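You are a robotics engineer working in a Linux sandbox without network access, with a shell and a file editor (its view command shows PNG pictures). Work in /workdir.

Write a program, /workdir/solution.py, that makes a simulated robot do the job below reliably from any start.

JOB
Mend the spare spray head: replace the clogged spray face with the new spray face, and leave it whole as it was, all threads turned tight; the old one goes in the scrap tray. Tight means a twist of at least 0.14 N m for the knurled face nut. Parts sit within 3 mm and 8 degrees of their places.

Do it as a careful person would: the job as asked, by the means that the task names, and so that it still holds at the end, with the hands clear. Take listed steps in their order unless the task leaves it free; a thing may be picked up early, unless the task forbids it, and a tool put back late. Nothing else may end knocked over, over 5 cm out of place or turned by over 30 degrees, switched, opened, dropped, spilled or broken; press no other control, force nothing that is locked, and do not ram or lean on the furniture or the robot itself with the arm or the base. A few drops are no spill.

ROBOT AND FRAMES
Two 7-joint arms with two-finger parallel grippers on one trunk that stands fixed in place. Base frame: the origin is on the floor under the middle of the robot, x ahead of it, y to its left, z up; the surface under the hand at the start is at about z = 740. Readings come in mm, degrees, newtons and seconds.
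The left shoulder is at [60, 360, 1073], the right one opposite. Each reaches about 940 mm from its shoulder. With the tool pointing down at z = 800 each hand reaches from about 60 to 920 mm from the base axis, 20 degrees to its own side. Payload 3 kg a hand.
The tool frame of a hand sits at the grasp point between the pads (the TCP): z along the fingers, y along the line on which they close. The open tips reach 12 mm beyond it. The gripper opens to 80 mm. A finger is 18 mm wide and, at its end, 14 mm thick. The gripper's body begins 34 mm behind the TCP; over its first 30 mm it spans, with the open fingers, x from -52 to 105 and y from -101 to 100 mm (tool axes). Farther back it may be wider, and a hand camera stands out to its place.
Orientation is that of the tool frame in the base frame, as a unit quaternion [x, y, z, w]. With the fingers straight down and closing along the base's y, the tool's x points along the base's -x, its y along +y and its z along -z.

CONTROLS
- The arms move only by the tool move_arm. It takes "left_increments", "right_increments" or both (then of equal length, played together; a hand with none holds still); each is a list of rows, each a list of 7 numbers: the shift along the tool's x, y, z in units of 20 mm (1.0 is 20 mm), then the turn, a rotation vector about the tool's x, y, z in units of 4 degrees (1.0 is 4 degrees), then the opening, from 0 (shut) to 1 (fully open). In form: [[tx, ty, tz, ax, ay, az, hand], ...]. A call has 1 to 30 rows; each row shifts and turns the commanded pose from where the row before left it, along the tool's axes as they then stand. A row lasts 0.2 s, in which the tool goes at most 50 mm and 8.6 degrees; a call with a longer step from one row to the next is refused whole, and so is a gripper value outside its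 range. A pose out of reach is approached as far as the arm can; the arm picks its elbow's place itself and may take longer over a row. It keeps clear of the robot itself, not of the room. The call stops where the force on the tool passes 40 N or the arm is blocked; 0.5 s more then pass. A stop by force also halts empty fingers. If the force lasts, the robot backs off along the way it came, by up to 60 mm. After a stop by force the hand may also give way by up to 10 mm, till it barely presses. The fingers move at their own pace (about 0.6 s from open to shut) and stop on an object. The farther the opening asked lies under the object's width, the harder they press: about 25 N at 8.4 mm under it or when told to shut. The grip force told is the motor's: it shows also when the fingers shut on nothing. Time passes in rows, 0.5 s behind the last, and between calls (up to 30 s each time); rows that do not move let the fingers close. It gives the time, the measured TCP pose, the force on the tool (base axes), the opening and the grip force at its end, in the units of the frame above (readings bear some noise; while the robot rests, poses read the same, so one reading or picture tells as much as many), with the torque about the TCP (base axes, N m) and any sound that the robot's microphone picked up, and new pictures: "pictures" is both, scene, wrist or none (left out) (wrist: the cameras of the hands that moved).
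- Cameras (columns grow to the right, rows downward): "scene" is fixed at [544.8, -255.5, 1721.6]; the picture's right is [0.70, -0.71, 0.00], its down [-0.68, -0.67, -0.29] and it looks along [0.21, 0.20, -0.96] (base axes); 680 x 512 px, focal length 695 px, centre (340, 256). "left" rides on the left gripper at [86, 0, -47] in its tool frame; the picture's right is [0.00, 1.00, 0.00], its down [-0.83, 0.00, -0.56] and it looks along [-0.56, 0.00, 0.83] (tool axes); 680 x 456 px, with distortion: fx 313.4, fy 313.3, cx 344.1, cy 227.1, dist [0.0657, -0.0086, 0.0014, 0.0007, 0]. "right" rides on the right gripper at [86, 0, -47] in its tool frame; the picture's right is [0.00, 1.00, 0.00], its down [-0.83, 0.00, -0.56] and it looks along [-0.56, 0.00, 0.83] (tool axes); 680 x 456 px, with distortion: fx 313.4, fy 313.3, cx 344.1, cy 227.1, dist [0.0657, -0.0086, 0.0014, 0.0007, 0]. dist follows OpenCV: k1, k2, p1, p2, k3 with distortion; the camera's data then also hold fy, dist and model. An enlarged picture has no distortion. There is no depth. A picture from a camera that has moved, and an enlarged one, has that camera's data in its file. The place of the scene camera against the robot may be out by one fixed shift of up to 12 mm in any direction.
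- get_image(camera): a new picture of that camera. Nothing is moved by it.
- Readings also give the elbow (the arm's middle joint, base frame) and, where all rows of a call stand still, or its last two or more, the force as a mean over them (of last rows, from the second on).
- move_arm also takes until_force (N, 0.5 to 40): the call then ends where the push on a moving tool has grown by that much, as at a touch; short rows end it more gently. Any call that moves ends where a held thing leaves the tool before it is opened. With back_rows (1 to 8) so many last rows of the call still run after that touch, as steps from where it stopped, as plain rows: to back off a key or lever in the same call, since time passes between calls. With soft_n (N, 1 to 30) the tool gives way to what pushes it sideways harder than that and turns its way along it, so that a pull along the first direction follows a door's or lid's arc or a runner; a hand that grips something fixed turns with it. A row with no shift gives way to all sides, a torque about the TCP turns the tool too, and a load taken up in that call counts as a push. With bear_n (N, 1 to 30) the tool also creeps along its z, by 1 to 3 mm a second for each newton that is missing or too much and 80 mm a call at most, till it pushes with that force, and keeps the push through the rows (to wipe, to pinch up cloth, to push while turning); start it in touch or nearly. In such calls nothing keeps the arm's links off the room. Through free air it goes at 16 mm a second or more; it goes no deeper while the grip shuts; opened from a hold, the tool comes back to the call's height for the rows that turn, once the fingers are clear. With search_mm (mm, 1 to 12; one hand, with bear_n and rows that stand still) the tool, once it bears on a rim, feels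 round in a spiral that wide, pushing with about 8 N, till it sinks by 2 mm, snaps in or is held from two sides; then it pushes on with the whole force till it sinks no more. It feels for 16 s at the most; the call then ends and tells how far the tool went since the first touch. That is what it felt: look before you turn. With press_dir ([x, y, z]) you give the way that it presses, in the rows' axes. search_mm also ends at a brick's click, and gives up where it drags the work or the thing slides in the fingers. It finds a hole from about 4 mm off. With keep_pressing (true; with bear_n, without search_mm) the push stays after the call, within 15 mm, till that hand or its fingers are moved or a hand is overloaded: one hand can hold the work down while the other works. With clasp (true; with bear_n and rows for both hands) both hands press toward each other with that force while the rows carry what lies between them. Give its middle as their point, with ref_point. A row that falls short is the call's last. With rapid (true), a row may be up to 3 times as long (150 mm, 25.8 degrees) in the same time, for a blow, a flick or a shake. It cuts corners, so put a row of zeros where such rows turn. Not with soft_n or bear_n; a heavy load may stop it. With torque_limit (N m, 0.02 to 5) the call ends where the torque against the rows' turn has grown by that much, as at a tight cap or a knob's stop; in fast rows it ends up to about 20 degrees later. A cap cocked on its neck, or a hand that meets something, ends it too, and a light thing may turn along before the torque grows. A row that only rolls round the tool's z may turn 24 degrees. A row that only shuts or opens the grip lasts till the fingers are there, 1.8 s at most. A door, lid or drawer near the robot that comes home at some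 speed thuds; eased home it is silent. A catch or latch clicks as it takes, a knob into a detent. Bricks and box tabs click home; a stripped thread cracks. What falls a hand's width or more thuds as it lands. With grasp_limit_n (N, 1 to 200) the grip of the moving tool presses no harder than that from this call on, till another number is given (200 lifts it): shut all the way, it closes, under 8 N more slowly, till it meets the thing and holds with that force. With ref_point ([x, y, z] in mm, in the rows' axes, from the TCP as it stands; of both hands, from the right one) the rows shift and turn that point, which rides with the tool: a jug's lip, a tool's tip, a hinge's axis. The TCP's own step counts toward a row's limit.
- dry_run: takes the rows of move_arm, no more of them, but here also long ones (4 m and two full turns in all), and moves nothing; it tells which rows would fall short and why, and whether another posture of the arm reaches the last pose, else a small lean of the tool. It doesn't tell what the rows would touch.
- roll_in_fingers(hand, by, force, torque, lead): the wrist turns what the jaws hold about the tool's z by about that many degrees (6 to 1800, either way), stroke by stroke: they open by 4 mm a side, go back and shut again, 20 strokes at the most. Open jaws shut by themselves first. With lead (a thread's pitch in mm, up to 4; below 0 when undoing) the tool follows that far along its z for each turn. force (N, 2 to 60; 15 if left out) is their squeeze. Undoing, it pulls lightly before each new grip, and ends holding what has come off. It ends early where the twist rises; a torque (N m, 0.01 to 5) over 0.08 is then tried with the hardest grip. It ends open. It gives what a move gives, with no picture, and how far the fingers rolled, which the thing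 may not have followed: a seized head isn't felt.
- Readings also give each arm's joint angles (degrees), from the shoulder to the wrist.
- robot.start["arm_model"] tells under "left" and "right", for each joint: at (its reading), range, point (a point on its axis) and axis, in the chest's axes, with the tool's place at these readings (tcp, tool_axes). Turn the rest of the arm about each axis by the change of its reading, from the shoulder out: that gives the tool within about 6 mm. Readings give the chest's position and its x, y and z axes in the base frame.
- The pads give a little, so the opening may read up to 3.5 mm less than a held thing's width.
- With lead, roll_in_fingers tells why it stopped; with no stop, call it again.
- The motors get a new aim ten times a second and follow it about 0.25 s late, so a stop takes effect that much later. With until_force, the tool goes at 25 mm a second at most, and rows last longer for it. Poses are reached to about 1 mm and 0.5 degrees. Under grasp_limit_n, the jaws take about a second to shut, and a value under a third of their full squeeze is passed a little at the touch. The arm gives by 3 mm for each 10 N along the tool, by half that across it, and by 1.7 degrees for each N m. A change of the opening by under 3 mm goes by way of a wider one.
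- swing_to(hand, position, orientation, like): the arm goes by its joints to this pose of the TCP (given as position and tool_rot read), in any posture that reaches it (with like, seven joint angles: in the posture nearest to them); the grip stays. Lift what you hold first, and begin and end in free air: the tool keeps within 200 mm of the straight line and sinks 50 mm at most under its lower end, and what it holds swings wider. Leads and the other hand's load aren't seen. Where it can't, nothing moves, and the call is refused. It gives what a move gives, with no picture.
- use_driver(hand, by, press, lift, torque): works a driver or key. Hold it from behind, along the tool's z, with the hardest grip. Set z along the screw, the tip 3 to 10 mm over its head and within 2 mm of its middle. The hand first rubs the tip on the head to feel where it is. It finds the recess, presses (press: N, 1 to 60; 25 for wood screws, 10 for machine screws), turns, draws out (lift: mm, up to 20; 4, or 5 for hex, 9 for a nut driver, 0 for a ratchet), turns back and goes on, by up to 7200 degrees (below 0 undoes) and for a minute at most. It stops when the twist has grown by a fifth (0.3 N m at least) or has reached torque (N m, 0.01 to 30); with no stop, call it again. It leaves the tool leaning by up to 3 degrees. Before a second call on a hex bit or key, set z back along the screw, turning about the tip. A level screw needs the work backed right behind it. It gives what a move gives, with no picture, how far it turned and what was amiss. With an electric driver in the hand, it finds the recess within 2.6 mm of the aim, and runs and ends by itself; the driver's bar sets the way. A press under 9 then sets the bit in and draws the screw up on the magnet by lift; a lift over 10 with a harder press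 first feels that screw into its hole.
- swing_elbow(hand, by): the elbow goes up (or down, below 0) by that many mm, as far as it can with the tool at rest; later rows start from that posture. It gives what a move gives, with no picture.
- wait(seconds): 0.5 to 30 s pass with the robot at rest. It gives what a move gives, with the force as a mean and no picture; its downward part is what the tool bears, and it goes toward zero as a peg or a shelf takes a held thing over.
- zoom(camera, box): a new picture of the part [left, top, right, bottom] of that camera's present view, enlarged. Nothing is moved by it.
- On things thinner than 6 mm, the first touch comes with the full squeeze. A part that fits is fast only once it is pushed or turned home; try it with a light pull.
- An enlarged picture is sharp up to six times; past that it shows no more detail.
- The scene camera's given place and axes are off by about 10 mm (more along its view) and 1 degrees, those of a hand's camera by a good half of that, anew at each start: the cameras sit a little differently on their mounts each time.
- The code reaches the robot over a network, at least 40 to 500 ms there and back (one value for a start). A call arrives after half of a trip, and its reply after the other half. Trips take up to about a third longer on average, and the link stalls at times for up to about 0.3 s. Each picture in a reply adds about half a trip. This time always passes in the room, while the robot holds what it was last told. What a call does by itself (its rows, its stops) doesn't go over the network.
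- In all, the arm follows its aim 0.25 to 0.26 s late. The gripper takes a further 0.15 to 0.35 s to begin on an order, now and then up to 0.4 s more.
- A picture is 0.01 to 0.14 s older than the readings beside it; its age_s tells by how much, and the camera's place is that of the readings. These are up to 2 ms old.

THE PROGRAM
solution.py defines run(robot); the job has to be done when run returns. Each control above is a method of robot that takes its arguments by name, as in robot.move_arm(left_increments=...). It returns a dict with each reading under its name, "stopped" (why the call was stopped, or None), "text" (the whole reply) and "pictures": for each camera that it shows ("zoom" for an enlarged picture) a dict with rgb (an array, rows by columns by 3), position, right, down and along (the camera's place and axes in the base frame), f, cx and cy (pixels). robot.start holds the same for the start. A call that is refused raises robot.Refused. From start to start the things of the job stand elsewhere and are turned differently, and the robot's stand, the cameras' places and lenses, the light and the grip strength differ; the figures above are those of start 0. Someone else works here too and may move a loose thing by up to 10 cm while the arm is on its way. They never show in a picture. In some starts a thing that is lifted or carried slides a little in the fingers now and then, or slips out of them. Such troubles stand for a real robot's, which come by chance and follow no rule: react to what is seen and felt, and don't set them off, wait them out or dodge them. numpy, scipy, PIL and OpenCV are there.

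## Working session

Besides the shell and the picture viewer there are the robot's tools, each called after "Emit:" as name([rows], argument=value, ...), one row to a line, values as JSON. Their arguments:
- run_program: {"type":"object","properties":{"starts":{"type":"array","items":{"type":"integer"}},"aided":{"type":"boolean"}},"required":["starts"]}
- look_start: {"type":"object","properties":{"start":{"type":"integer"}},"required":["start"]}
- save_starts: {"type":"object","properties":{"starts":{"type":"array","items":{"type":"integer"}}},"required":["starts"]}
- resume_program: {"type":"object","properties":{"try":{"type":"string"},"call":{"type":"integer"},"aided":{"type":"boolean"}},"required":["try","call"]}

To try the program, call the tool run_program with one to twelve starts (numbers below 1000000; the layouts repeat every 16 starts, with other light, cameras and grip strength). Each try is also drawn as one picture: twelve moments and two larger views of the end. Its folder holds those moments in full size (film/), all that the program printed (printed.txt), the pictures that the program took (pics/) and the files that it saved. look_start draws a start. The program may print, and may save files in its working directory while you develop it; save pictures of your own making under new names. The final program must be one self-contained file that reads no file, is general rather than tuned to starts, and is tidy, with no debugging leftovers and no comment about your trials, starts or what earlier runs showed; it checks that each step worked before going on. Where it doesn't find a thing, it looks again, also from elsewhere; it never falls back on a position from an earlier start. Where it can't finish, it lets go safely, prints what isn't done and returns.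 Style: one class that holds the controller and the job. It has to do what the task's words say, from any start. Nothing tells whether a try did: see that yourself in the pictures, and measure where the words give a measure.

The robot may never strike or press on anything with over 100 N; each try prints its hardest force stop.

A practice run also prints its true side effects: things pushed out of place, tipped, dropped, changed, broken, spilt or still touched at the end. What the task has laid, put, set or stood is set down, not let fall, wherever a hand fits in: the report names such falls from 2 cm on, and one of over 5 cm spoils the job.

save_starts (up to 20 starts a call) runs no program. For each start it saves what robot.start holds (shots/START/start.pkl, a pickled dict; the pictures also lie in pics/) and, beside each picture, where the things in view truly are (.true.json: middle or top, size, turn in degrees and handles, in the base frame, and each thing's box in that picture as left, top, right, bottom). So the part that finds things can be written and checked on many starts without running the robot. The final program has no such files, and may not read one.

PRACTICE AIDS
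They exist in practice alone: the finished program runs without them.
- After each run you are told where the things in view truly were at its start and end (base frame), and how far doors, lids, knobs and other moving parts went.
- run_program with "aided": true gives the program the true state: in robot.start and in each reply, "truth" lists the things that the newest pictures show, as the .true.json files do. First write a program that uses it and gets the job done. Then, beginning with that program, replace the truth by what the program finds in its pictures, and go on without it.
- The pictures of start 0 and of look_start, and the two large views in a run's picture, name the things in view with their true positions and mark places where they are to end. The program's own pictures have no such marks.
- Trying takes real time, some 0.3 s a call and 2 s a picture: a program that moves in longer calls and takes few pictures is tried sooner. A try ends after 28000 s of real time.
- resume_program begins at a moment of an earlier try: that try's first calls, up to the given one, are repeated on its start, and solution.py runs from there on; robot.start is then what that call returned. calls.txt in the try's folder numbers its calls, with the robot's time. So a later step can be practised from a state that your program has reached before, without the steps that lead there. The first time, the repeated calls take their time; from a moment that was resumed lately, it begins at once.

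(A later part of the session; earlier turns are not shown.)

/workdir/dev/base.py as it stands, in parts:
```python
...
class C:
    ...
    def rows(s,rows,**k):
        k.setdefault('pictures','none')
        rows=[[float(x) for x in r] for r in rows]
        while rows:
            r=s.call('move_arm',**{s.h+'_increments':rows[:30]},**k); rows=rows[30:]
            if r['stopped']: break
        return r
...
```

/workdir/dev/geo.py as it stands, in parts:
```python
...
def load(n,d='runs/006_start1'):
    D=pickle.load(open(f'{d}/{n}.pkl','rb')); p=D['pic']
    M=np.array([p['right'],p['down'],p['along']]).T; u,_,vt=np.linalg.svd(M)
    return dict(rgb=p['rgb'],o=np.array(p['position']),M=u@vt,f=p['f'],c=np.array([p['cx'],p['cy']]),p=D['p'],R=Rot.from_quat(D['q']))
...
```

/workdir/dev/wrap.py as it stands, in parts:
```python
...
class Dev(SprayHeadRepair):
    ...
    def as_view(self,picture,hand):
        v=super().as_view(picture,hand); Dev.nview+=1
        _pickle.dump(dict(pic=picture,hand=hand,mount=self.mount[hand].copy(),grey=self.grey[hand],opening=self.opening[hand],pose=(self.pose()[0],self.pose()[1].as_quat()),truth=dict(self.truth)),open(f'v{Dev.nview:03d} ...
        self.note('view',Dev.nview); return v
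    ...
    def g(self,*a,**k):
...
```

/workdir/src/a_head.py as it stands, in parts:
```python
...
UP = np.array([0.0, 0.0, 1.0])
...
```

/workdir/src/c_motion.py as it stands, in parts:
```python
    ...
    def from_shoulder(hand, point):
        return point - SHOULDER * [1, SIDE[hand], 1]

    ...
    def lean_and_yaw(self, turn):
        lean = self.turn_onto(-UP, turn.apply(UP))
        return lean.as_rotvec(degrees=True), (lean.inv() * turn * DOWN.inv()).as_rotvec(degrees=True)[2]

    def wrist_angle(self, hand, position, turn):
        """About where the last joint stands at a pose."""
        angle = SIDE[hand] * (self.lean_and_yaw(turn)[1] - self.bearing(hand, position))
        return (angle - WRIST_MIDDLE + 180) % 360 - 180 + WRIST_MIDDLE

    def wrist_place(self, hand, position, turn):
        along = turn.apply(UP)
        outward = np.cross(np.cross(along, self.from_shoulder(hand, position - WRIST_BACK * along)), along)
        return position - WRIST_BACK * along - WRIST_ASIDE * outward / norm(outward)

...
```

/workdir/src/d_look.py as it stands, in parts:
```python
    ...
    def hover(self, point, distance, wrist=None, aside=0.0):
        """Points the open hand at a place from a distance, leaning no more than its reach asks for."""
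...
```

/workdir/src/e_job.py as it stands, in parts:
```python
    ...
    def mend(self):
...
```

```bash
cd /workdir && cat > dev/mock.py <<'EOF'
import pickle,json,glob,sys,time,traceback,numpy as np
exec(''.join(open(f'src/{n}.py').read() for n in 'a_head b_vision c_motion d_look e_job'.split()))
np.set_printoptions(precision=0,suppress=True)
def truth(s):
    T={}
    for f in glob.glob(f'shots/{s}/pics/*.true.json'):
        for t in json.load(open(f))['things']: T[t['name']]=t
    return T
class Rob:
    def __init__(s,n):
        s.start=pickle.load(open(f'shots/{n}/start.pkl','rb')); s.st=dict(s.start); s.t=0; s.job=None; s.worst=100
    def move_arm(s,pictures=None,until_force=None,torque_limit=None,**k):
        h=s.job.hand; rows=k[h+'_increments']; st=s.st=dict(s.st); st['stopped']=None
        p=np.array(st[h+'_position']); R=Rotation.from_quat(st[h+'_tool_rot']); j=list(st[h+'_joint angles'])
        for r in rows:
            r=np.array(r); assert norm(r[:3])*20<=50 and (norm(r[3:6])*4<=8.6 or (abs(r[5])*4<=24.001 and norm(r[3:5])<1e-9)),r
            p=p+R.apply(r[:3]*20); R=R*Rotation.from_rotvec(r[3:6]*4,degrees=True); s.t+=.2
            w=s.job.wrist_angle(h,p,R); j[6]+=(w-j[6]+180)%360-180
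            assert -205<j[6]<115,j[6]
            st_=norm(s.job.from_shoulder(h,s.job.wrist_place(h,p,R)))
            if st_>713: print('  STRETCH',round(st_),p)
        s.t+=.8
        o=rows[-1][6]*80
        if o==0:
            part=min((q for q in s.job.parts if q.at is not None and norm(q.at+q.grip*UP-p)<9),key=lambda q:norm(q.at+q.grip*UP-p),default=None)
            o=2*s.job.load.part.radius-.8 if s.job.load else 2*part.radius-.8
        if torque_limit: st['stopped']='torque'
        st.update({h+'_position':p,h+'_tool_rot':R.as_quat(),h+'_opening':o,h+'_joint angles':j,h+'_mean force':[0,0,0]}); return st
    def wait(s,seconds): return s.st
class M(SprayHeadRepair):
    def look(s,*a): return s.as_view(s.lens[s.hand],s.hand)
    def read_head(s,near): return np.r_[s.T['clogged spray face']['centre'][:2],830.]
    def calibrate(s):
        for distance, wrist, aside in ((70, 30, 0), (140, -30, 70), (140, -100, -70), (70, -150, 0)): s.hover(s.head, distance, wrist, aside)
    def read_part(s,part,near): return True
    def measure_load(s): pass
    def press(s,f): pass
    def plan_grasp(s,part,*a):
        t=time.process_time(); g=super().plan_grasp(part,*a); print('  grasp',part.tint,g.hand,g.position,'lean',round(norm(s.lean_and_yaw(g.turn)[0])),'wrist',round(s.wrist_angle(g.hand,g.position,g.turn)),'room',round(g.room),'cpu %.1f'%(time.process_time()-t)); return g
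    def set_down(s,put):
        print('  put',s.load.part.tint,s.hand,put.position,'room',round(put.room)); return super().set_down(put)
if __name__=='__main__':
  for n in (map(int,sys.argv[1:]) if sys.argv[1:] else range(16)):
    r=Rob(n); J=r.job=M(r); J.T=truth(n); t=time.process_time(); print('start',n,J.T['clogged spray face']['centre'])
    try: J.mend()
    except Exception: print(traceback.format_exc()[-900:])
    print('  main',J.main,'sim',round(r.t),'cpu',round(time.process_time()-t))
EOF
python3 dev/mock.py 0 1 2 5 12
```

```text
start 0 [683.0, -65.0, 824.0]
  put brass right [ 540. -260.  759.] room 20
  put green right [ 540. -140.  756.] room 20
  put tan right [ 822. -325.  758.] room 10
  grasp white right [844. -34. 756.] lean 25 wrist -157 room 11 cpu 0.3
  put white right [ 640. -320.  756.] room 20
  grasp white right [ 640. -320.  754.] lean 0 wrist 14 room 20 cpu 0.2
  grasp green right [ 540. -140.  756.] lean 0 wrist -5 room 20 cpu 0.2
  grasp brass right [ 540. -260.  759.] lean 0 wrist -48 room 20 cpu 0.2
  main right sim 276 cpu 12
start 1 [610.0, -49.0, 824.0]
  put brass right [ 580. -280.  759.] room 20
  put green right [ 580. -400.  756.] room 20
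  put tan right [ 758. -326.  758.] room 10
  grasp white right [732. -86. 754.] lean 0 wrist -148 room 18 cpu 0.2
  grasp green right [ 580. -400.  756.] lean 0 wrist -44 room 20 cpu 0.2
  grasp brass right [ 580. -280.  759.] lean 0 wrist -41 room 20 cpu 0.2
  main right sim 254 cpu 10
start 2 [735.0, 69.0, 824.0]
  put brass left [600. 140. 759.] room 20
  put green left [520.  60. 756.] room 20
  put tan left [ 540. -100.  754.] room 20
  grasp tan right [ 540. -100.  754.] lean 0 wrist -42 room 20 cpu 0.2
  put tan right [ 817. -245.  758.] room 10
  grasp white left [696. 230. 754.] lean 0 wrist -78 room 11 cpu 0.2
  grasp green left [520.  60. 756.] lean 0 wrist -37 room 20 cpu 0.2
  grasp brass left [600. 140. 759.] lean 0 wrist -48 room 20 cpu 0.2
  main left sim 277 cpu 12
start 5 [675.0, 56.0, 824.0]
  put brass left [580. 180. 759.] room 20
  put green left [580. 300. 756.] room 20
  put tan left [560. -60. 754.] room 20
  grasp tan right [560. -60. 754.] lean 0 wrist 11 room 20 cpu 0.3
  put tan right [ 795. -191.  758.] room 10
  grasp white right [846. -14. 756.] lean 30 wrist -186 room 9 cpu 0.2
  put white right [560. -80. 757.] room 20
  grasp white left [560. -80. 754.] lean 0 wrist 41 room 20 cpu 0.2
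  grasp green left [580. 300. 756.] lean 0 wrist -43 room 20 cpu 0.2
  grasp brass left [580. 180. 759.] lean 0 wrist -41 room 20 cpu 0.2
  main left sim 309 cpu 13
start 12 [805.0, -52.0, 824.0]
  STRETCH 718 [805. -52. 871.]
  STRETCH 718 [805. -52. 867.]
  STRETCH 718 [805. -52. 863.]
  STRETCH 718 [805. -52. 859.]
  STRETCH 718 [805. -52. 854.]
  STRETCH 718 [805. -52. 850.]
  STRETCH 718 [805. -52. 849.]
  STRETCH 718 [805. -52. 849.]
  STRETCH 718 [805. -52. 849.]
  STRETCH 718 [805. -52. 849.]
  STRETCH 718 [805. -52. 849.]
  STRETCH 718 [805. -52. 850.]
  STRETCH 718 [805. -52. 850.]
  STRETCH 718 [805. -52. 850.]
  STRETCH 718 [805. -52. 850.]
  STRETCH 718 [805. -52. 850.]
  STRETCH 718 [805. -52. 850.]
  STRETCH 718 [805. -52. 850.]
  STRETCH 718 [805. -52. 850.]
  STRETCH 718 [805. -52. 850.]
  STRETCH 718 [805. -52. 850.]
  STRETCH 718 [805. -52. 850.]
  STRETCH 718 [805. -52. 850.]
  STRETCH 718 [805. -52. 850.]
  STRETCH 718 [805. -52. 850.]
  STRETCH 718 [805. -52. 850.]
  STRETCH 718 [805. -52. 850.]
  STRETCH 718 [805. -52. 850.]
  STRETCH 718 [805. -52. 850.]
  STRETCH 718 [805. -52. 850.]
  STRETCH 718 [805. -52. 850.]
  STRETCH 718 [805. -52. 850.]
  STRETCH 718 [805. -52. 850.]
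  STRETCH 718 [805. -52. 850.]
  STRETCH 718 [805. -52. 850.]
  STRETCH 718 [805. -52. 850.]
  STRETCH 718 [805. -52. 850.]
  STRETCH 718 [805. -52. 850.]
  STRETCH 718 [805. -52. 851.]
  STRETCH 718 [805. -52. 851.]
  STRETCH 718 [805. -52. 851.]
  STRETCH 718 [805. -52. 851.]
  STRETCH 718 [805. -52. 851.]
  STRETCH 718 [805. -52. 851.]
  STRETCH 718 [805. -52. 851.]
  STRETCH 718 [805. -52. 851.]
  STRETCH 718 [805. -52. 851.]
  STRETCH 718 [805. -52. 851.]
  STRETCH 718 [805. -52. 851.]
  STRETCH 718 [805. -52. 851.]
  STRETCH 718 [805. -52. 851.]
  STRETCH 718 [805. -52. 851.]
  STRETCH 718 [805. -52. 851.]
  STRETCH 718 [805. -52. 851.]
  STRETCH 718 [805. -52. 851.]
  STRETCH 718 [805. -52. 851.]
  STRETCH 718 [805. -52. 851.]
  STRETCH 718 [805. -52. 851.]
  STRETCH 718 [805. -52. 851.]
  STRETCH 718 [805. -52. 851.]
  STRETCH 718 [805. -52. 851.]
  STRETCH 718 [805. -52. 851.]
  STRETCH 718 [805. -52. 851.]
  STRETCH 718 [805. -52. 851.]
  STRETCH 718 [805. -52. 851.]
  STRETCH 718 [805. -52. 851.]
  STRETCH 718 [805. -52. 851.]
  STRETCH 718 [805. -52. 851.]
  STRETCH 718 [805. -52. 851.]
  STRETCH 718 [805. -52. 851.]
  STRETCH 718 [805. -52. 851.]
  STRETCH 718 [805. -52. 851.]
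  STRETCH 718 [805. -52. 851.]
  STRETCH 718 [805. -52. 851.]
  STRETCH 718 [805. -52. 851.]
  STRETCH 718 [805. -52. 851.]
  STRETCH 718 [805. -52. 851.]
  STRETCH 718 [805. -52. 852.]
  STRETCH 718 [805. -52. 852.]
  STRETCH 718 [805. -52. 852.]
  STRETCH 718 [805. -52. 852.]
  STRETCH 718 [805. -52. 852.]
  STRETCH 718 [805. -52. 852.]
  STRETCH 718 [805. -52. 852.]
  STRETCH 718 [805. -52. 852.]
  STRETCH 718 [805. -52. 852.]
  STRETCH 718 [805. -52. 852.]
  STRETCH 718 [805. -52. 852.]
  STRETCH 718 [805. -52. 852.]
  STRETCH 718 [805. -52. 852.]
  STRETCH 718 [805. -52. 852.]
  STRETCH 718 [805. -52. 852.]
  STRETCH 718 [805. -52. 852.]
  STRETCH 718 [805. -52. 852.]
  STRETCH 718 [805. -52. 852.]
  STRETCH 718 [805. -52. 852.]
  STRETCH 718 [805. -52. 852.]
  STRETCH 718 [805. -52. 852.]
  STRETCH 718 [805. -52. 852.]
  STRETCH 718 [805. -52. 852.]
  STRETCH 718 [805. -52. 852.]
  STRETCH 718 [805. -52. 852.]
  STRETCH 718 [805. -52. 852.]
  STRETCH 718 [805. -52. 852.]
  STRETCH 718 [805. -52. 853.]
  STRETCH 718 [805. -52. 853.]
  STRETCH 718 [805. -52. 853.]
  STRETCH 718 [805. -52. 853.]
  STRETCH 718 [805. -52. 853.]
  STRETCH 718 [805. -52. 853.]
  STRETCH 718 [805. -52. 853.]
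  STRETCH 718 [805. -52. 853.]
  STRETCH 718 [805. -52. 853.]
  STRETCH 718 [805. -52. 853.]
  STRETCH 718 [805. -52. 853.]
  STRETCH 718 [805. -52. 853.]
  STRETCH 718 [805. -52. 853.]
  STRETCH 718 [805. -52. 853.]
  STRETCH 718 [805. -52. 853.]
  STRETCH 718 [805. -52. 853.]
  STRETCH 718 [805. -52. 853.]
  STRETCH 718 [805. -52. 853.]
  STRETCH 718 [805. -52. 853.]
  STRETCH 718 [805. -52. 853.]
  STRETCH 718 [805. -52. 853.]
  STRETCH 718 [805. -52. 853.]
  STRETCH 718 [805. -52. 853.]
  STRETCH 718 [805. -52. 853.]
  STRETCH 718 [805. -52. 853.]
  STRETCH 718 [805. -52. 853.]
  STRETCH 718 [805. -52. 853.]
  STRETCH 718 [805. -52. 853.]
  STRETCH 718 [805. -52. 853.]
  STRETCH 718 [805. -52. 853.]
  STRETCH 718 [805. -52. 853.]
  STRETCH 718 [805. -52. 853.]
  STRETCH 718 [805. -52. 853.]
  STRETCH 718 [805. -52. 853.]
  STRETCH 718 [805. -52. 853.]
  STRETCH 718 [805. -52. 853.]
  STRETCH 718 [805. -52. 853.]
  STRETCH 718 [805. -52. 853.]
  STRETCH 718 [805. -52. 853.]
  STRETCH 718 [805. -52. 854.]
  STRETCH 718 [805. -52. 854.]
  STRETCH 718 [805. -52. 854.]
  STRETCH 718 [805. -52. 854.]
  STRETCH 718 [805. -52. 854.]
  STRETCH 718 [805. -52. 854.]
  STRETCH 718 [805. -52. 854.]
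  STRETCH 718 [805. -52. 856.]
  STRETCH 718 [805. -52. 857.]
  STRETCH 718 [805. -52. 857.]
  STRETCH 718 [805. -52. 857.]
  STRETCH 718 [805. -52. 857.]
  STRETCH 718 [805. -52. 864.]
  STRETCH 718 [805. -52. 871.]
  put brass right [640.  -0. 759.] room 20
  STRETCH 718 [805. -52. 854.]
  STRETCH 718 [805. -52. 850.]
  STRETCH 718 [805. -52. 845.]
  STRETCH 719 [805. -52. 841.]
  STRETCH 719 [805. -52. 836.]
  STRETCH 719 [805. -52. 832.]
  STRETCH 719 [805. -52. 827.]
  STRETCH 719 [805. -52. 823.]
  STRETCH 720 [805. -52. 822.]
  STRETCH 720 [805. -52. 822.]
  STRETCH 719 [805. -52. 824.]
  STRETCH 719 [805. -52. 826.]
  STRETCH 719 [805. -52. 828.]
  STRETCH 719 [805. -52. 830.]
  STRETCH 719 [805. -52. 832.]
  STRETCH 719 [805. -52. 839.]
  STRETCH 718 [805. -52. 846.]
  STRETCH 718 [805. -52. 853.]
  STRETCH 718 [805. -52. 861.]
  STRETCH 718 [805. -52. 868.]
  put green right [ 620. -120.  756.] room 20
  STRETCH 718 [805. -52. 850.]
  STRETCH 718 [805. -52. 846.]
  STRETCH 719 [805. -52. 841.]
  STRETCH 719 [805. -52. 837.]
  STRETCH 719 [805. -52. 832.]
  STRETCH 719 [805. -52. 832.]
  STRETCH 719 [805. -52. 832.]
  STRETCH 719 [805. -52. 834.]
  STRETCH 719 [805. -52. 836.]
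  STRETCH 719 [805. -52. 838.]
  STRETCH 719 [805. -52. 840.]
  STRETCH 719 [805. -52. 842.]
  STRETCH 718 [805. -52. 850.]
  STRETCH 718 [805. -52. 858.]
  STRETCH 718 [805. -52. 866.]
  put tan right [ 816. -333.  758.] room 10
  grasp white right [662. 142. 754.] lean 0 wrist 20 room 20 cpu 0.2
  STRETCH 719 [805. -52. 890.]
  STRETCH 719 [805. -52. 890.]
  STRETCH 718 [805. -52. 880.]
  STRETCH 718 [805. -52. 871.]
  STRETCH 718 [805. -52. 865.]
  STRETCH 718 [805. -52. 859.]
  STRETCH 718 [805. -52. 857.]
  STRETCH 718 [805. -52. 855.]
  STRETCH 718 [805. -52. 853.]
  STRETCH 718 [805. -52. 851.]
  STRETCH 718 [805. -52. 849.]
  STRETCH 718 [805. -52. 847.]
  STRETCH 718 [805. -52. 845.]
  STRETCH 719 [805. -52. 843.]
  STRETCH 719 [805. -52. 841.]
  STRETCH 719 [805. -52. 839.]
  STRETCH 719 [805. -52. 837.]
  STRETCH 719 [805. -52. 835.]
  STRETCH 719 [805. -52. 833.]
  STRETCH 719 [805. -52. 831.]
  STRETCH 719 [805. -52. 829.]
  STRETCH 719 [805. -52. 829.]
  STRETCH 719 [805. -52. 829.]
  STRETCH 719 [805. -52. 829.]
  STRETCH 719 [805. -52. 829.]
  STRETCH 719 [805. -52. 829.]
  STRETCH 719 [805. -52. 843.]
  STRETCH 718 [805. -52. 856.]
  STRETCH 718 [805. -52. 870.]
  STRETCH 718 [805. -52. 882.]
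  grasp green right [ 620. -120.  756.] lean 0 wrist -7 room 20 cpu 0.2
  STRETCH 720 [805. -52. 918.]
  STRETCH 720 [805. -52. 918.]
  STRETCH 719 [805. -52. 908.]
  STRETCH 719 [805. -52. 899.]
  STRETCH 719 [805. -52. 889.]
  STRETCH 718 [805. -52. 880.]
  STRETCH 718 [805. -52. 870.]
  STRETCH 718 [805. -52. 861.]
  STRETCH 718 [805. -52. 855.]
  STRETCH 718 [805. -52. 849.]
  STRETCH 718 [805. -52. 847.]
  STRETCH 718 [805. -52. 845.]
  STRETCH 719 [805. -52. 843.]
  STRETCH 719 [805. -52. 841.]
  STRETCH 719 [805. -52. 839.]
  STRETCH 719 [805. -52. 837.]
  STRETCH 719 [805. -52. 835.]
  STRETCH 719 [805. -52. 833.]
  STRETCH 719 [805. -52. 831.]
  STRETCH 719 [805. -52. 829.]
  STRETCH 719 [805. -52. 827.]
  STRETCH 719 [805. -52. 825.]
  STRETCH 719 [805. -52. 823.]
  STRETCH 720 [805. -52. 821.]
  STRETCH 720 [805. -52. 819.]
  STRETCH 720 [805. -52. 819.]
  STRETCH 720 [805. -52. 819.]
  STRETCH 720 [805. -52. 819.]
  STRETCH 720 [805. -52. 819.]
  STRETCH 720 [805. -52. 819.]
  STRETCH 719 [805. -52. 836.]
  STRETCH 718 [805. -52. 853.]
  STRETCH 718 [805. -52. 870.]
  STRETCH 718 [805. -52. 882.]
  grasp brass right [640.   0. 759.] lean 0 wrist -48 room 20 cpu 0.2
  STRETCH 719 [805. -52. 890.]
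  STRETCH 719 [805. -52. 890.]
  STRETCH 718 [805. -52. 883.]
  STRETCH 718 [805. -52. 876.]
  STRETCH 718 [805. -52. 870.]
  STRETCH 718 [805. -52. 864.]
  STRETCH 718 [805. -52. 862.]
  STRETCH 718 [805. -52. 860.]
  STRETCH 718 [805. -52. 858.]
  STRETCH 718 [805. -52. 856.]
  STRETCH 718 [805. -52. 854.]
  STRETCH 718 [805. -52. 852.]
  STRETCH 718 [805. -52. 852.]
  STRETCH 718 [805. -52. 852.]
  STRETCH 718 [805. -52. 852.]
  STRETCH 718 [805. -52. 852.]
  STRETCH 718 [805. -52. 852.]
  STRETCH 718 [805. -52. 852.]
  STRETCH 718 [805. -52. 852.]
  STRETCH 718 [805. -52. 852.]
  STRETCH 718 [805. -52. 852.]
  STRETCH 718 [805. -52. 852.]
  STRETCH 718 [805. -52. 852.]
  STRETCH 718 [805. -52. 852.]
  STRETCH 718 [805. -52. 852.]
  STRETCH 718 [805. -52. 852.]
  STRETCH 718 [805. -52. 852.]
  STRETCH 718 [805. -52. 852.]
  STRETCH 718 [805. -52. 852.]
  STRETCH 718 [805. -52. 870.]
  STRETCH 718 [805. -52. 874.]
  STRETCH 714 [804. -52. 875.]
  main right sim 255 cpu 12
```

```bash
cd /workdir && sed -i "s/if st_>713: print('  STRETCH',round(st_),p)/if st_>713 and s.worst: s.worst=0; print('  STRETCH',round(st_),p)/" dev/mock.py
```

```text
(no output)
```

Emit:
run_program(starts=[6], aided=true)

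```text
start 6: the program ran to its end; ended at 539 s after 338 calls; force stops 0; side effects: none; picture: runs/008_start6/film.png
truly, at the start (base frame, mm): spare spray valve middle [654.0, 12.0, 791.0], turned -92.0 degrees; new spray face middle [776.0, 39.0, 746.0], turned 25.0 degrees; bumper ring middle [655.0, 52.0, 820.0], turned -92.0 degrees; knurled face nut middle [655.0, 52.0, 840.0], turned -92.0 degrees; clogged spray face middle [655.0, 52.0, 824.0], turned -92.0 degrees; scrap top [743.0, -183.0, 744.0], turned -97.0 degrees; scrap tray middle [743.0, -183.0, 756.0], turned -97.0 degrees; spare parts pan middle [705.0, 250.0, 747.0], turned -90.0 degrees
truly, at the end (base frame, mm): spare spray valve middle [653.0, 12.0, 791.0], turned -92.0 degrees; new spray face middle [655.0, 52.0, 824.0], turned -173.0 degrees; bumper ring middle [654.0, 52.0, 820.0], turned -88.0 degrees; knurled face nut middle [654.0, 52.0, 840.0], turned -108.0 degrees; clogged spray face middle [749.0, -184.0, 750.0], turned -152.0 degrees; scrap top [743.0, -183.0, 744.0], turned -97.0 degrees
0 n5 l 655.2,51.9,848.2 e0.0,0.0,-12 F0.5,-1.2,0.2 Tz0.2 o21.1 g38.4 j-17,99,6  spare spr[653, 12, 791]y-92t0 knurled f[654, 52, 840]y-107t0
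  torque [0.21, -0.04] spare spr[653, 12, 791]y-92t0 knurled f[654, 52, 840]y-107t0 ['left_mean force', 'right_mean force']
  . t513 n5 l 654.9,51.9,848.2 e0.0,-0.1,-17 F1.6,-2.1,0.2 Tz0.09 o21.2 g38.3 j-16,99,1  spare spr[653, 12, 791]y-92t0 knurled f[654, 52, 840]y-107t0
  torque [-0.07, 0.01] spare spr[653, 12, 791]y-92t0 knurled f[654, 52, 840]y-107t0 ['left_mean force', 'right_mean force']
  . t518 n5 l 654.4,52.1,848.2 e0.0,-0.1,-23 F-0.6,-0.8,-0.5 Tz-0.08 o21.6 g38.6 j-15,99,-3  spare spr[653, 12, 791]y-92t0 knurled f[654, 52, 840]y-107t0
  torque [-0.06, -0.13] spare spr[653, 12, 791]y-92t0 knurled f[654, 52, 840]y-107t0 ['left_mean force', 'right_mean force']
  . t522 n5 l 655.0,51.7,848.2 e0.0,0.0,-28 F-2.7,-1.9,-3.4 Tz0.06 o21.2 g37.8 j-14,99,-8  spare spr[653, 12, 791]y-92t0 knurled f[654, 52, 840]y-107t0
  torque [0.03, 0.01] spare spr[653, 12, 791]y-92t0 knurled f[654, 52, 840]y-107t0 ['left_mean force', 'right_mean force']
  . t526 n5 l 655.3,51.4,848.1 e0.0,0.0,-33 F-0.4,-1.3,-3.9 Tz0.2 o20.8 g38.3 j-13,99,-12  spare spr[653, 12, 791]y-92t0 knurled f[654, 52, 840]y-107t0
  torque [0.17, 0.14] spare spr[653, 12, 791]y-92t0 knurled f[654, 52, 840]y-107t0 ['left_mean force', 'right_mean force']
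 > let_go_on_head knurled face nut
  . t530 n3 l 655.3,51.4,848.2 e0.0,0.0,-33 F-0.1,-0.5,-4.3 Tz0.11 o20.8 g38.3 j-13,99,-12  spare spr[653, 12, 791]y-92t0 knurled f[654, 52, 840]y-108t0
  . t530 n1 l 655.3,51.4,848.2 e0.0,0.0,-33 F0.1,-0.0,-3.9 Tz0.09 o20.8 g37.8 j-13,99,-12  spare spr[653, 12, 791]y-92t0 knurled f[654, 52, 840]y-108t0
  . t532 n1 l 655.4,51.5,849.3 e0.0,0.0,-33 F-0.0,0.0,-0.9 Tz-0.01 o41.9 g0.1 j-13,99,-12  spare spr[653, 12, 791]y-92t0
  . t533 n2 l 654.7,51.0,869.6 e0.0,0.0,-33 F-0.1,0.4,-0.1 Tz-0.03 o41.9 g0.1 j-13,99,-12  spare spr[653, 12, 791]y-92t0
  > hover [655.4, 52.2, 830.0] 65 0.00
   . t535 n2 l 655.8,51.4,893.7 e-0.0,0.1,-27 F1.0,0.3,-0.1 Tz0.0 o79.9 g0.2 j-14,98,-6  spare spr[653, 12, 791]y-92t0
  > measure_head
   view 32
  < measure_head None [655.3, 52.0, 830.0][1.44, 0.32, 7.81, -0.09, 0.24, 0.46] true spare spr[653, 12, 791]y-92t0 new spray[655, 52, 824]y-173t0 bumper ri[654, 52, 820]y-88t0 knurled f[654, 52, 840]y-108t0 clogged s[749, -184, 750]y-152t0 cpu0.1
. t539 n17 l 418.4,431.2,1080.6 e0.5,-0.5,0 F0.3,0.6,0.2 Tz0.01 o79.9 g0.0 j-28,149,5  spare spr[653, 12, 791]y-92t0
```

```bash
cd /workdir; sed -e 's/spare spr\[[^]]*\]y[-0-9]*t0//' -e 's/the commanded pose.*measured one//' -e 's/stopped in row/STOP/' runs/008_start6/printed.txt > /tmp/p.txt; wc -l /tmp/p.txt; awk '/> unscrew/{u=1;n=0} /< take_off|> measure_load/{u=0} {n++; if(!u||n<14) print}' /tmp/p.txt | cut -c1-200 | head -190
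```

```text
507 /tmp/p.txt
> prepare
 > find_head
  > survey 0
   . t2 n6 l 499.7,169.1,1120.1 e0.0,-0.1,0 F-0.2,-0.8,0.2 Tz-0.02 o80.0 g0.1 j10,126,21  
   view 1
   . t5 n11 l 418.6,429.5,1080.8 e0.0,0.0,0 F0.9,0.7,0.1 Tz0.0 o80.0 g0.0 j-10,149,-6  
   . t7 n7 r 499.3,-170.7,1120.3 e0.0,0.0,0 F-0.2,0.2,1.0 Tz0.0 o79.8 g0.1 j10,127,21  
   view 2
  < survey [{hand=left},{hand=right}]  cpu0.2
  . t13 n11 r 420.2,-429.7,1080.0 e0.0,0.0,0 F0.2,0.3,-0.9 Tz0.04 o79.8 g0.1 j-10,149,-6  
  > hover [648.5, 10.7, 830.0] 100 0
   . t17 n17 l 648.5,12.1,928.9 e0.0,0.3,-31 F-0.2,-0.6,-0.5 Tz-0.01 o80.0 g0.1 j9,94,4  
  view 3
  view 4
 < find_head [{hand=left},{hand=right}]  cpu3.4
 . t22 n18 l 419.2,430.2,1078.7 e-0.3,-0.2,0 F0.2,-0.5,-0.4 Tz0.01 o80.0 g0.1 j-10,150,-6  
 > calibrate
  > hover [650.0, 52.5, 830.0] 70 30 0
   . t26 n19 r 649.4,53.2,897.6 e0.1,0.1,5 F0.9,-0.1,-0.3 Tz0.0 o79.8 g0.0 j11,84,35  
  view 5
  > hover [650.0, 52.5, 830.0] 140 -30 70
   . t29 n10 r 587.5,81.5,971.9 e-0.2,-0.0,65 F0.7,0.7,-0.4 Tz0.02 o79.8 g0.1 j23,91,-17  
  view 6
  > hover [650.0, 52.5, 830.0] 140 -100 -70
   . t33 n12 r 678.6,88.0,979.9 e-9.9,1.7,135 F0.0,0.7,0.0 Tz0.02 o79.8 g0.1 j32,78,-86  
  view 7
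  > hover [650.0, 52.5, 830.0] 70 -150 0
   . t36 n9 r 649.6,52.2,899.8 e-0.0,-0.2,-175 F0.7,0.3,-0.7 Tz0.0 o79.8 g0.0 j38,82,-134  
  view 8
 < calibrate None [654.2, 51.7, 830.0][4.57, 3.92, 11.3, -0.05, -0.82, -0.5] true  new spray[776, 39, 746]y25t0 bumper ri[655, 52, 820]y-92t0 knurled f[655, 52, 840]y-92t0 clogged s[655, 52, 824]y-92t
 . t42 n26 r 419.8,-431.9,1081.0 e-0.1,-0.2,0 F0.1,0.7,-0.1 Tz0.02 o79.8 g0.2 j21,149,-23  
 > calibrate
  > hover [654.2, 51.7, 830.0] 70 30 0
   . t46 n16 l 654.3,52.2,898.4 e0.3,0.2,3 F0.6,0.4,0.7 Tz0.01 o80.0 g0.1 j8,99,34  
  view 9
  > hover [654.2, 51.7, 830.0] 140 -30 70
   . t49 n10 l 714.0,90.9,970.9 e-0.2,-0.1,-57 F-0.1,-1.0,0.1 Tz-0.01 o80.0 g0.0 j17,85,-29  
  view 10
  > hover [654.2, 51.7, 830.0] 140 -100 -70
   . t52 n10 l 599.3,93.4,970.4 e0.4,0.2,-128 F0.0,0.4,0.0 Tz-0.03 o80.0 g0.1 j31,114,-93  
  view 11
  > hover [654.2, 51.7, 830.0] 70 -150 0
   . t54 n8 l 652.2,53.2,898.3 e-0.1,-0.2,-177 F-0.1,1.1,-0.3 Tz-0.01 o80.0 g0.1 j34,98,-135  
  view 12
 < calibrate None [654.8, 51.5, 830.0][1.44, 0.32, 7.81, -0.09, 0.24, 0.46] true  new spray[776, 39, 746]y25t0 bumper ri[655, 52, 820]y-92t0 knurled f[655, 52, 840]y-92t0 clogged s[655, 52, 824]y-92t0
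 > map_table [{hand=left},{hand=right}]
  > find_tray [{hand=left},{hand=right}]
  < find_tray {score=0.81 yaw=84 at=[749.0, -184.1, 740.0]}  cpu1.2
 < map_table None leaf{score=2.93 yaw=-13.50 at=[882.6, 83.7, 740.0]} tray{score=0.81 yaw=84 at=[749.0, -184.1, 740.0]} pan{score=0.74 yaw=0 at=[706.0, 244.0, 740.0]} cpu4.6
 > likely_places new spray face [{hand=left},{hand=right}]
 < likely_places [[778.0, 40.0, 746.0],[658.0, 126.0, 746.0],[662.0, -104.0, 746.0],[706.0, 102.0, 746.0]]  cpu1.0
> take_off knurled face nut
 > unscrew
  > hover [654.8, 51.5, 830.0] 65 -165.00
   . t61 n3 l 655.6,52.2,894.9 e0.1,0.0,168 F0.9,-0.8,-0.8 Tz0.01 o80.0 g0.1 j36,98,-148  
  > measure_head
   view 13
  < measure_head None [654.7, 51.8, 830.0][1.44, 0.32, 7.81, -0.09, 0.24, 0.46] true  new spray[776, 39, 746]y25t0 bumper ri[655, 52, 820]y-92t0 knurled f[655, 52, 840]y-92t0 clogged s[655, 52, 824]y-
  . t62 n2 l 654.4,51.2,871.7 e0.1,0.0,168 F0.5,-0.3,0.0 Tz0.0 o41.7 g0.0 j35,98,-148  
  . t64 n5 l 655.9,50.9,850.5 e0.1,0.0,168 F0.2,0.1,0.8 Tz0.05 o41.7 g0.1 j34,97,-147  
  . t65 n1 l 655.1,51.9,849.8 e-0.3,-0.3,167 F-0.5,0.6,-0.1 Tz0.02 o41.7 g0.2 j34,97,-147  
  . t66 n1 l 654.3,52.0,848.8 e0.1,0.1,168 F0.2,0.6,-0.9 Tz-0.02 o41.7 g0.0 j34,98,-147  
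  > close_on knurled face nut
   . t67 n1 l 654.3,52.0,848.8 e0.1,0.1,168 F0.3,0.1,0.0 Tz0.02 o21.0 g37.7 j34,98,-147  
  < close_on None offset [0.4, 0.0, 8.3][0.0, 0.0, -1.0] at [654.7, 51.8, 840.5] true knurled f[655, 52, 840]y-92t0 cpu0.0
 > measure_load
  view 14
  > fit_outline knurled face nut [[{hand=left},arr]] [654.9, 52.2, 862.4] R[-180.0, 0.0, -132.0] [3,0.30,3,0.50]
  < fit_outline {at=[653.4, 50.3, 862.8] axis=[-0.01, -0.01, 1.0] fit=0.54}  cpu0.3
 < measure_load None offset [2.7, -0.1, 8.0][0.01, 0.0, -1.0] at [653.4, 50.3, 862.8] true knurled f[655, 52, 862]y153t0 cpu0.4
> park
 > set_down {hand=left position=[521.8, 142.1, 758.5] room=20}
  . t163 n8 l 522.4,142.1,800.7 e0.2,0.5,48 F-0.5,0.0,-0.8 Tz-0.03 o21.0 g37.9 j-6,134,68   knurled f[522, 142, 792]y153t1
  . t165 n7 l 521.4,142.1,771.3 e-0.1,0.8,48 F-0.1,-0.4,-0.8 Tz0.03 o21.0 g37.8 j-4,133,66   knurled f[521, 142, 763]y153t1
  . t168 n11 l 521.8,142.5,759.3 e-0.1,0.8,48 F-0.4,0.5,0.0 Tz0.01 o21.0 g38.3 j-4,133,66 STOP 8 (left hand): the force on the tool changed by as much as was asked; the commanded pose now lies on the 
  . t169 n1 l 521.5,143.4,759.1 e-0.1,0.8,48 F-0.0,0.1,-0.2 Tz0.02 o35.9 g0.0 j-4,133,66  
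  . t170 n3 l 520.5,143.2,809.3 e-0.1,0.8,48 F-0.6,0.5,-0.9 Tz-0.01 o35.9 g0.0 j-6,135,67  
 < set_down True  cpu0.1
> take_off bumper ring
 > hover [654.7, 51.8, 830.0] 65 0.00
  . t174 n13 l 656.5,50.5,895.1 e-0.2,-0.2,-28 F0.6,-0.5,-0.8 Tz0.02 o79.8 g0.0 j5,98,2  
 > measure_head
  view 15
 < measure_head None [654.9, 51.7, 830.0][1.44, 0.32, 7.81, -0.09, 0.24, 0.46] true  new spray[776, 39, 746]y25t0 bumper ri[655, 52, 820]y-92t0 knurled f[521, 143, 750]y153t0 clogged s[655, 52, 824]y-
 . t175 n4 l 653.9,53.2,853.8 e0.1,0.4,-27 F-0.2,-0.4,0.2 Tz0.0 o79.8 g0.1 j5,99,2  
 . t177 n7 l 654.7,50.9,822.3 e0.2,-0.2,-27 F0.3,0.4,0.4 Tz-0.03 o79.8 g0.0 j4,99,3  
 . t178 n1 l 654.8,51.1,822.3 e-0.2,0.1,-27 F0.2,-0.6,-0.1 Tz0.0 o79.8 g0.0 j5,98,3  
 . t179 n1 l 654.9,52.2,822.5 e0.2,-0.2,-27 F-0.6,-0.2,0.3 Tz-0.02 o79.8 g0.0 j4,99,3  
 . t180 n1 l 654.7,52.0,821.3 e-0.1,0.1,-27 F-0.6,0.3,0.7 Tz-0.01 o79.8 g0.1 j5,99,2  
 > close_on bumper ring
  . t182 n1 l 654.6,51.7,821.2 e-0.1,0.1,-27 F-2.0,-0.7,0.3 Tz0.01 o58.8 g38.1 j5,99,2  
 < close_on None offset [-0.3, 0.0, 1.2][0.0, -0.0, -1.0] at [654.9, 51.7, 820.0] true bumper ri[655, 52, 820]y-92t0 cpu0.0
 . t183 n4 l 654.6,51.7,821.2 e-0.1,0.1,-27 F-1.9,-1.9,-3.6 Tz0.02 o58.8 g37.6 j5,99,2   bumper ri[655, 52, 820]y-92t0
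 . t184 n4 l 654.6,51.7,821.2 e-0.1,0.1,-27 F-1.9,-1.8,-3.8 Tz0.04 o58.8 g38.1 j5,99,2   bumper ri[655, 52, 820]y-92t0
 . t186 n4 l 654.6,51.7,821.2 e-0.1,0.1,-27 F-1.0,-2.5,-5.6 Tz0.03 o58.8 g38.1 j5,99,2   bumper ri[655, 52, 820]y-92t0
 . t187 n4 l 655.4,51.9,825.4 e-0.2,0.1,-27 F-1.7,-1.7,-0.1 Tz0.0 o58.8 g37.9 j5,98,2 heard: pop  bumper ri[655, 52, 824]y-92t0
 . t189 n4 l 655.0,51.9,827.2 e-0.1,0.1,-27 F-0.8,-0.7,-0.7 Tz-0.01 o58.8 g37.9 j5,99,2   bumper ri[655, 52, 826]y-92t0
 . t190 n4 l 655.1,51.8,828.2 e-0.1,0.1,-27 F-0.2,-0.4,-0.1 Tz-0.02 o58.8 g38.2 j5,99,2   bumper ri[655, 52, 827]y-92t0
 . t192 n4 l 655.2,51.9,830.2 e-0.1,0.1,-27 F-0.1,-0.5,0.0 Tz0.02 o58.8 g37.5 j5,99,2   bumper ri[655, 52, 829]y-92t0
 . t193 n4 l 655.4,51.6,830.6 e-0.1,0.1,-27 F-1.4,1.6,-0.8 Tz0.0 o58.8 g38.3 j5,99,2   bumper ri[655, 52, 829]y-92t0
 . t194 n4 l 655.0,51.5,832.6 e-0.1,0.1,-27 F-0.1,-0.2,-0.3 Tz-0.01 o58.8 g37.8 j5,99,2   bumper ri[655, 52, 831]y-92t0
 . t196 n4 l 656.0,52.0,833.4 e-0.1,0.1,-27 F-0.2,-0.0,-0.1 Tz0.01 o58.8 g38.3 j5,98,2   bumper ri[656, 52, 832]y-92t0
 . t197 n5 l 655.7,51.5,866.9 e-0.1,0.1,-27 F0.0,0.3,-0.8 Tz0.01 o58.8 g37.8 j5,99,2   bumper ri[656, 52, 866]y-92t0
 > measure_load
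  view 16
  > fit_outline bumper ring [[{hand=left},arr]] [655.9, 51.4, 865.7] R[-180.0, -0.0, 153.0] [3,0.30,3,0.50]
  < fit_outline {at=[656.5, 51.3, 864.7] axis=[0.03, -0.01, 1.0] fit=0.87}  cpu0.2
 < measure_load None offset [-0.7, 0.2, 2.2][-0.03, -0.0, -1.0] at [656.5, 51.3, 864.7] true bumper ri[656, 52, 866]y-92t0 cpu0.2
> park
 > set_down {hand=left position=[499.2, 20.2, 756.2] room=20}
  . t200 n9 l 498.9,20.4,799.5 e0.2,-1.6,-27 F-0.7,0.5,-1.1 Tz-0.01 o58.8 g38.2 j6,126,16   bumper ri[499, 20, 798]y-92t2
  . t202 n7 l 499.2,19.8,766.9 e-0.1,-1.9,-27 F-0.6,-0.2,-0.4 Tz0.01 o58.8 g38.7 j5,125,16   bumper ri[499, 20, 765]y-92t2
  . t204 n10 l 499.3,20.7,756.1 e-0.1,-1.8,-27 F-0.1,0.7,-0.8 Tz0.01 o58.8 g38.0 j5,125,16 STOP 7 (left hand): the force on the tool changed by as much as was asked; the commanded pose now lies on the
  . t206 n1 l 499.4,20.6,756.1 e0.2,-1.4,-27 F0.1,0.1,-0.2 Tz0.0 o73.8 g0.1 j4,124,17  
  . t207 n3 l 498.8,21.5,807.4 e0.2,-1.5,-27 F-1.0,-0.1,0.4 Tz-0.02 o73.8 g0.0 j6,127,16  
 < set_down True  cpu0.1
> scrap
 > take_off clogged spray face
  > hover [654.9, 51.7, 830.0] 65 0.00
   . t209 n9 l 656.2,52.4,892.9 e-0.1,0.1,-27 F0.9,0.3,-0.2 Tz0.07 o79.9 g0.2 j5,99,2  
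  > measure_head
   view 17
  < measure_head None [655.4, 51.8, 830.0][1.44, 0.32, 7.81, -0.09, 0.24, 0.46] true  new spray[776, 39, 746]y25t0 bumper ri[499, 21, 754]y-92t0 knurled f[521, 143, 750]y153t0 clogged s[655, 52, 824]y
  . t211 n4 l 655.0,50.0,850.4 e-0.1,0.2,-28 F-0.7,-0.4,0.8 Tz0.02 o68.0 g0.0 j5,99,2  
  . t213 n4 l 654.6,52.4,833.0 e-0.4,-0.3,-28 F-0.6,0.5,1.1 Tz-0.01 o68.0 g0.1 j5,99,2  
  . t214 n1 l 656.2,52.4,831.5 e0.2,-0.1,-27 F-0.4,-0.3,-0.2 Tz-0.03 o68.0 g0.2 j5,99,3  
  . t214 n1 l 655.2,51.7,831.5 e-0.1,0.1,-28 F0.1,-0.2,0.4 Tz-0.02 o68.0 g0.1 j5,99,2  
  > close_on clogged spray face
   . t216 n1 l 655.3,51.8,831.5 e-0.1,0.1,-28 F0.1,0.1,-0.1 Tz0.01 o46.9 g38.0 j5,99,2  
  < close_on None offset [-0.1, 0.0, 7.5][0.0, -0.0, -1.0] at [655.4, 51.8, 824.0] true clogged s[655, 52, 824]y-92t0 cpu0.0
  . t218 n5 l 654.1,51.3,841.5 e-0.1,0.1,-28 F0.8,1.3,-0.7 Tz0.01 o46.9 g38.3 j5,99,2   clogged s[654, 51, 834]y-92t0
  . t219 n3 l 655.0,51.8,866.5 e-0.2,0.2,-28 F0.3,-0.3,-1.0 Tz-0.03 o46.9 g38.1 j5,99,2   clogged s[655, 52, 859]y-92t0
  > measure_load
   view 18
  < measure_load None offset [-0.0, 0.0, 7.2][0.01, -0.0, -1.0] at [655.0, 51.8, 859.3] true clogged s[655, 52, 859]y-92t0 cpu0.1
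 > park [right]
  > set_down {hand=left position=[500.1, -140.0, 753.2] room=19.62}
   . t223 n11 l 501.7,-139.8,793.3 e0.1,0.4,-47 F1.5,0.3,-0.4 Tz0.02 o46.9 g38.4 j11,98,8   clogged s[501, -139, 786]y-111t0
   . t224 n6 l 499.8,-140.7,765.3 e0.0,0.5,-48 F0.5,-0.4,-0.3 Tz0.01 o46.9 g37.9 j10,97,8   clogged s[500, -140, 758]y-112t0
   . t227 n11 l 499.8,-140.3,753.4 e-0.1,0.5,-48 F0.1,-0.5,0.7 Tz0.04 o46.9 g37.9 j10,96,8 STOP 9 (left hand): the force on the tool changed by as much as was asked; the commanded pose now lies on the
   . t228 n1 l 499.8,-140.2,753.3 e-0.1,0.5,-48 F-0.3,-0.2,-0.0 Tz0.01 o61.9 g0.0 j10,96,8  
   . t229 n3 l 501.1,-138.3,802.8 e-0.6,0.5,-48 F-0.4,0.4,-0.2 Tz-0.01 o61.9 g0.0 j11,99,7  
  < set_down True  cpu0.0
 > pick_up clogged spray face right
  > plan_grasp clogged spray face right
  < plan_grasp {hand=right position=[499.8, -140.3, 753.6] room=20}  cpu0.2
  . t235 n23 l 416.2,425.7,1082.5 e0.2,-0.2,-0 F-0.5,0.1,-0.4 Tz0.05 o79.9 g0.0 j-11,150,-4  
  . t238 n13 r 498.5,-138.9,814.7 e0.1,0.1,70 F-0.8,0.5,0.7 Tz0.02 o79.8 g0.2 j32,137,-23  
  > read_part clogged spray face [499.8, -140.3, 746.0]
   view 19
  < read_part True [499.2, -139.4, 745.3][0.0, 0.0, 1.0] true clogged s[500, -140, 746]y-112t0 cpu0.1
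  . t240 n4 r 499.7,-140.4,771.1 e0.1,0.1,70 F0.4,0.2,-0.1 Tz-0.05 o68.0 g0.0 j26,135,-18  
  . t241 n4 r 499.9,-139.4,754.8 e-0.1,-0.2,70 F-0.6,0.1,0.6 Tz0.0 o68.0 g0.1 j23,134,-16  
  . t242 n1 r 498.9,-140.0,753.7 e-0.1,-0.2,70 F-0.3,0.2,-0.4 Tz0.02 o68.0 g0.0 j23,134,-16  
  > close_on clogged spray face
   . t244 n1 r 499.1,-139.9,753.5 e0.1,-0.1,70 F0.1,0.0,-0.1 Tz0.03 o47.3 g38.2 j23,134,-16  
  < close_on None offset [-0.5, 0.0, 8.2][-0.0, 0.0, -1.0] at [499.2, -139.4, 745.3] true clogged s[499, -140, 746]y-112t0 cpu0.0
  . t245 n2 r 498.4,-141.2,783.2 e0.2,0.1,70 F0.3,-0.2,-0.8 Tz0.0 o47.3 g37.7 j27,136,-20   clogged s[499, -141, 776]y-112t0
 > set_down {hand=right position=[748.6, -184.4, 758.2] room=10.14}
  . t248 n11 r 750.1,-180.8,800.5 e0.0,-0.4,30 F0.0,0.1,-0.6 Tz0.02 o47.3 g38.2 j18,85,-5   clogged s[750, -181, 793]y-152t0
  . t250 n7 r 747.5,-185.6,770.2 e0.1,-0.1,30 F0.1,0.3,-0.7 Tz0.0 o47.3 g38.1 j18,85,-4   clogged s[748, -185, 763]y-152t0
  . t252 n11 r 749.5,-184.1,757.5 e0.1,-0.1,30 F0.8,0.0,0.3 Tz0.01 o47.3 g38.2 j18,83,-4 STOP 9 (right hand): the force on the tool changed by as much as was asked; the commanded pose now lies on the 
  . t254 n1 r 748.5,-184.7,757.6 e0.1,-0.1,30 F-0.1,-0.1,0.0 Tz-0.01 o62.1 g0.1 j18,84,-4  
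  . t255 n3 r 748.8,-184.1,807.8 e0.1,-0.1,30 F-0.1,0.4,0.2 Tz-0.02 o62.1 g0.1 j19,86,-5  
 < set_down True  cpu0.0
 > hover [749.9, -183.9, 750.0] 120
  . t256 n3 r 749.7,-184.6,869.3 e0.1,0.3,30 F0.2,-0.8,-0.1 Tz-0.01 o80.2 g0.1 j21,86,-6  
 > read_part clogged spray face [749.9, -183.9, 750.0]
  view 20
 < read_part True [748.2, -184.0, 748.7][0.0, 0.0, 1.0] true clogged s[749, -184, 750]y-152t0 cpu0.1
> fit_face
 > fetch new spray face
  > pick_up new spray face left
   > plan_grasp new spray face left
   < plan_grasp {hand=left position=[778.0, 40.0, 753.6] room=2.42}  cpu0.4
   . t261 n16 r 419.4,-429.7,1080.4 e0.2,-0.1,-0 F-0.4,-1.1,0.0 Tz0.01 o80.2 g0.0 j11,149,-17  
   . t267 n27 l 778.7,40.4,815.3 e0.1,0.0,170 F-0.8,0.6,0.3 Tz0.02 o79.9 g0.1 j8,53,-163  
   > read_part new spray face [778.0, 40.0, 746.0]
    view 21
   < read_part True [775.3, 39.5, 745.4][0.0, 0.0, 1.0] true new spray[776, 39, 746]y25t0 cpu0.1
   . t268 n4 l 774.6,38.8,769.8 e0.1,-0.1,170 F-0.5,-0.1,0.2 Tz-0.02 o68.0 g0.1 j8,52,-163  
   . t270 n4 l 775.7,39.7,755.1 e-0.2,0.4,170 F0.6,-0.2,0.3 Tz0.0 o68.0 g0.0 j8,50,-162  
   . t271 n1 l 775.5,39.5,753.4 e-0.3,-0.4,170 F1.0,0.2,-0.3 Tz0.02 o68.0 g0.1 j8,48,-163  
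   > close_on new spray face
    . t273 n1 l 775.5,39.6,753.2 e-0.3,-0.4,170 F-0.0,0.0,0.3 Tz-0.01 o46.8 g38.2 j8,48,-163  
   < close_on None offset [-0.2, 0.0, 7.8][-0.01, -0.01, -1.0] at [775.3, 39.5, 745.4] true new spray[776, 40, 746]y25t0 cpu0.0
   . t274 n2 l 775.3,40.0,782.8 e-0.3,-0.5,170 F-0.4,-0.1,-2.0 Tz0.01 o46.8 g37.9 j8,52,-163   new spray[776, 40, 776]y25t0
 > lower_onto_head new spray face 0 12.00 -6
  . t279 n23 l 654.0,51.9,890.5 e-0.1,-0.1,-27 F-0.2,-0.2,0.2 Tz-0.02 o46.8 g38.1 j-22,99,-10   new spray[654, 52, 883]y-172t0
  > measure_head
```

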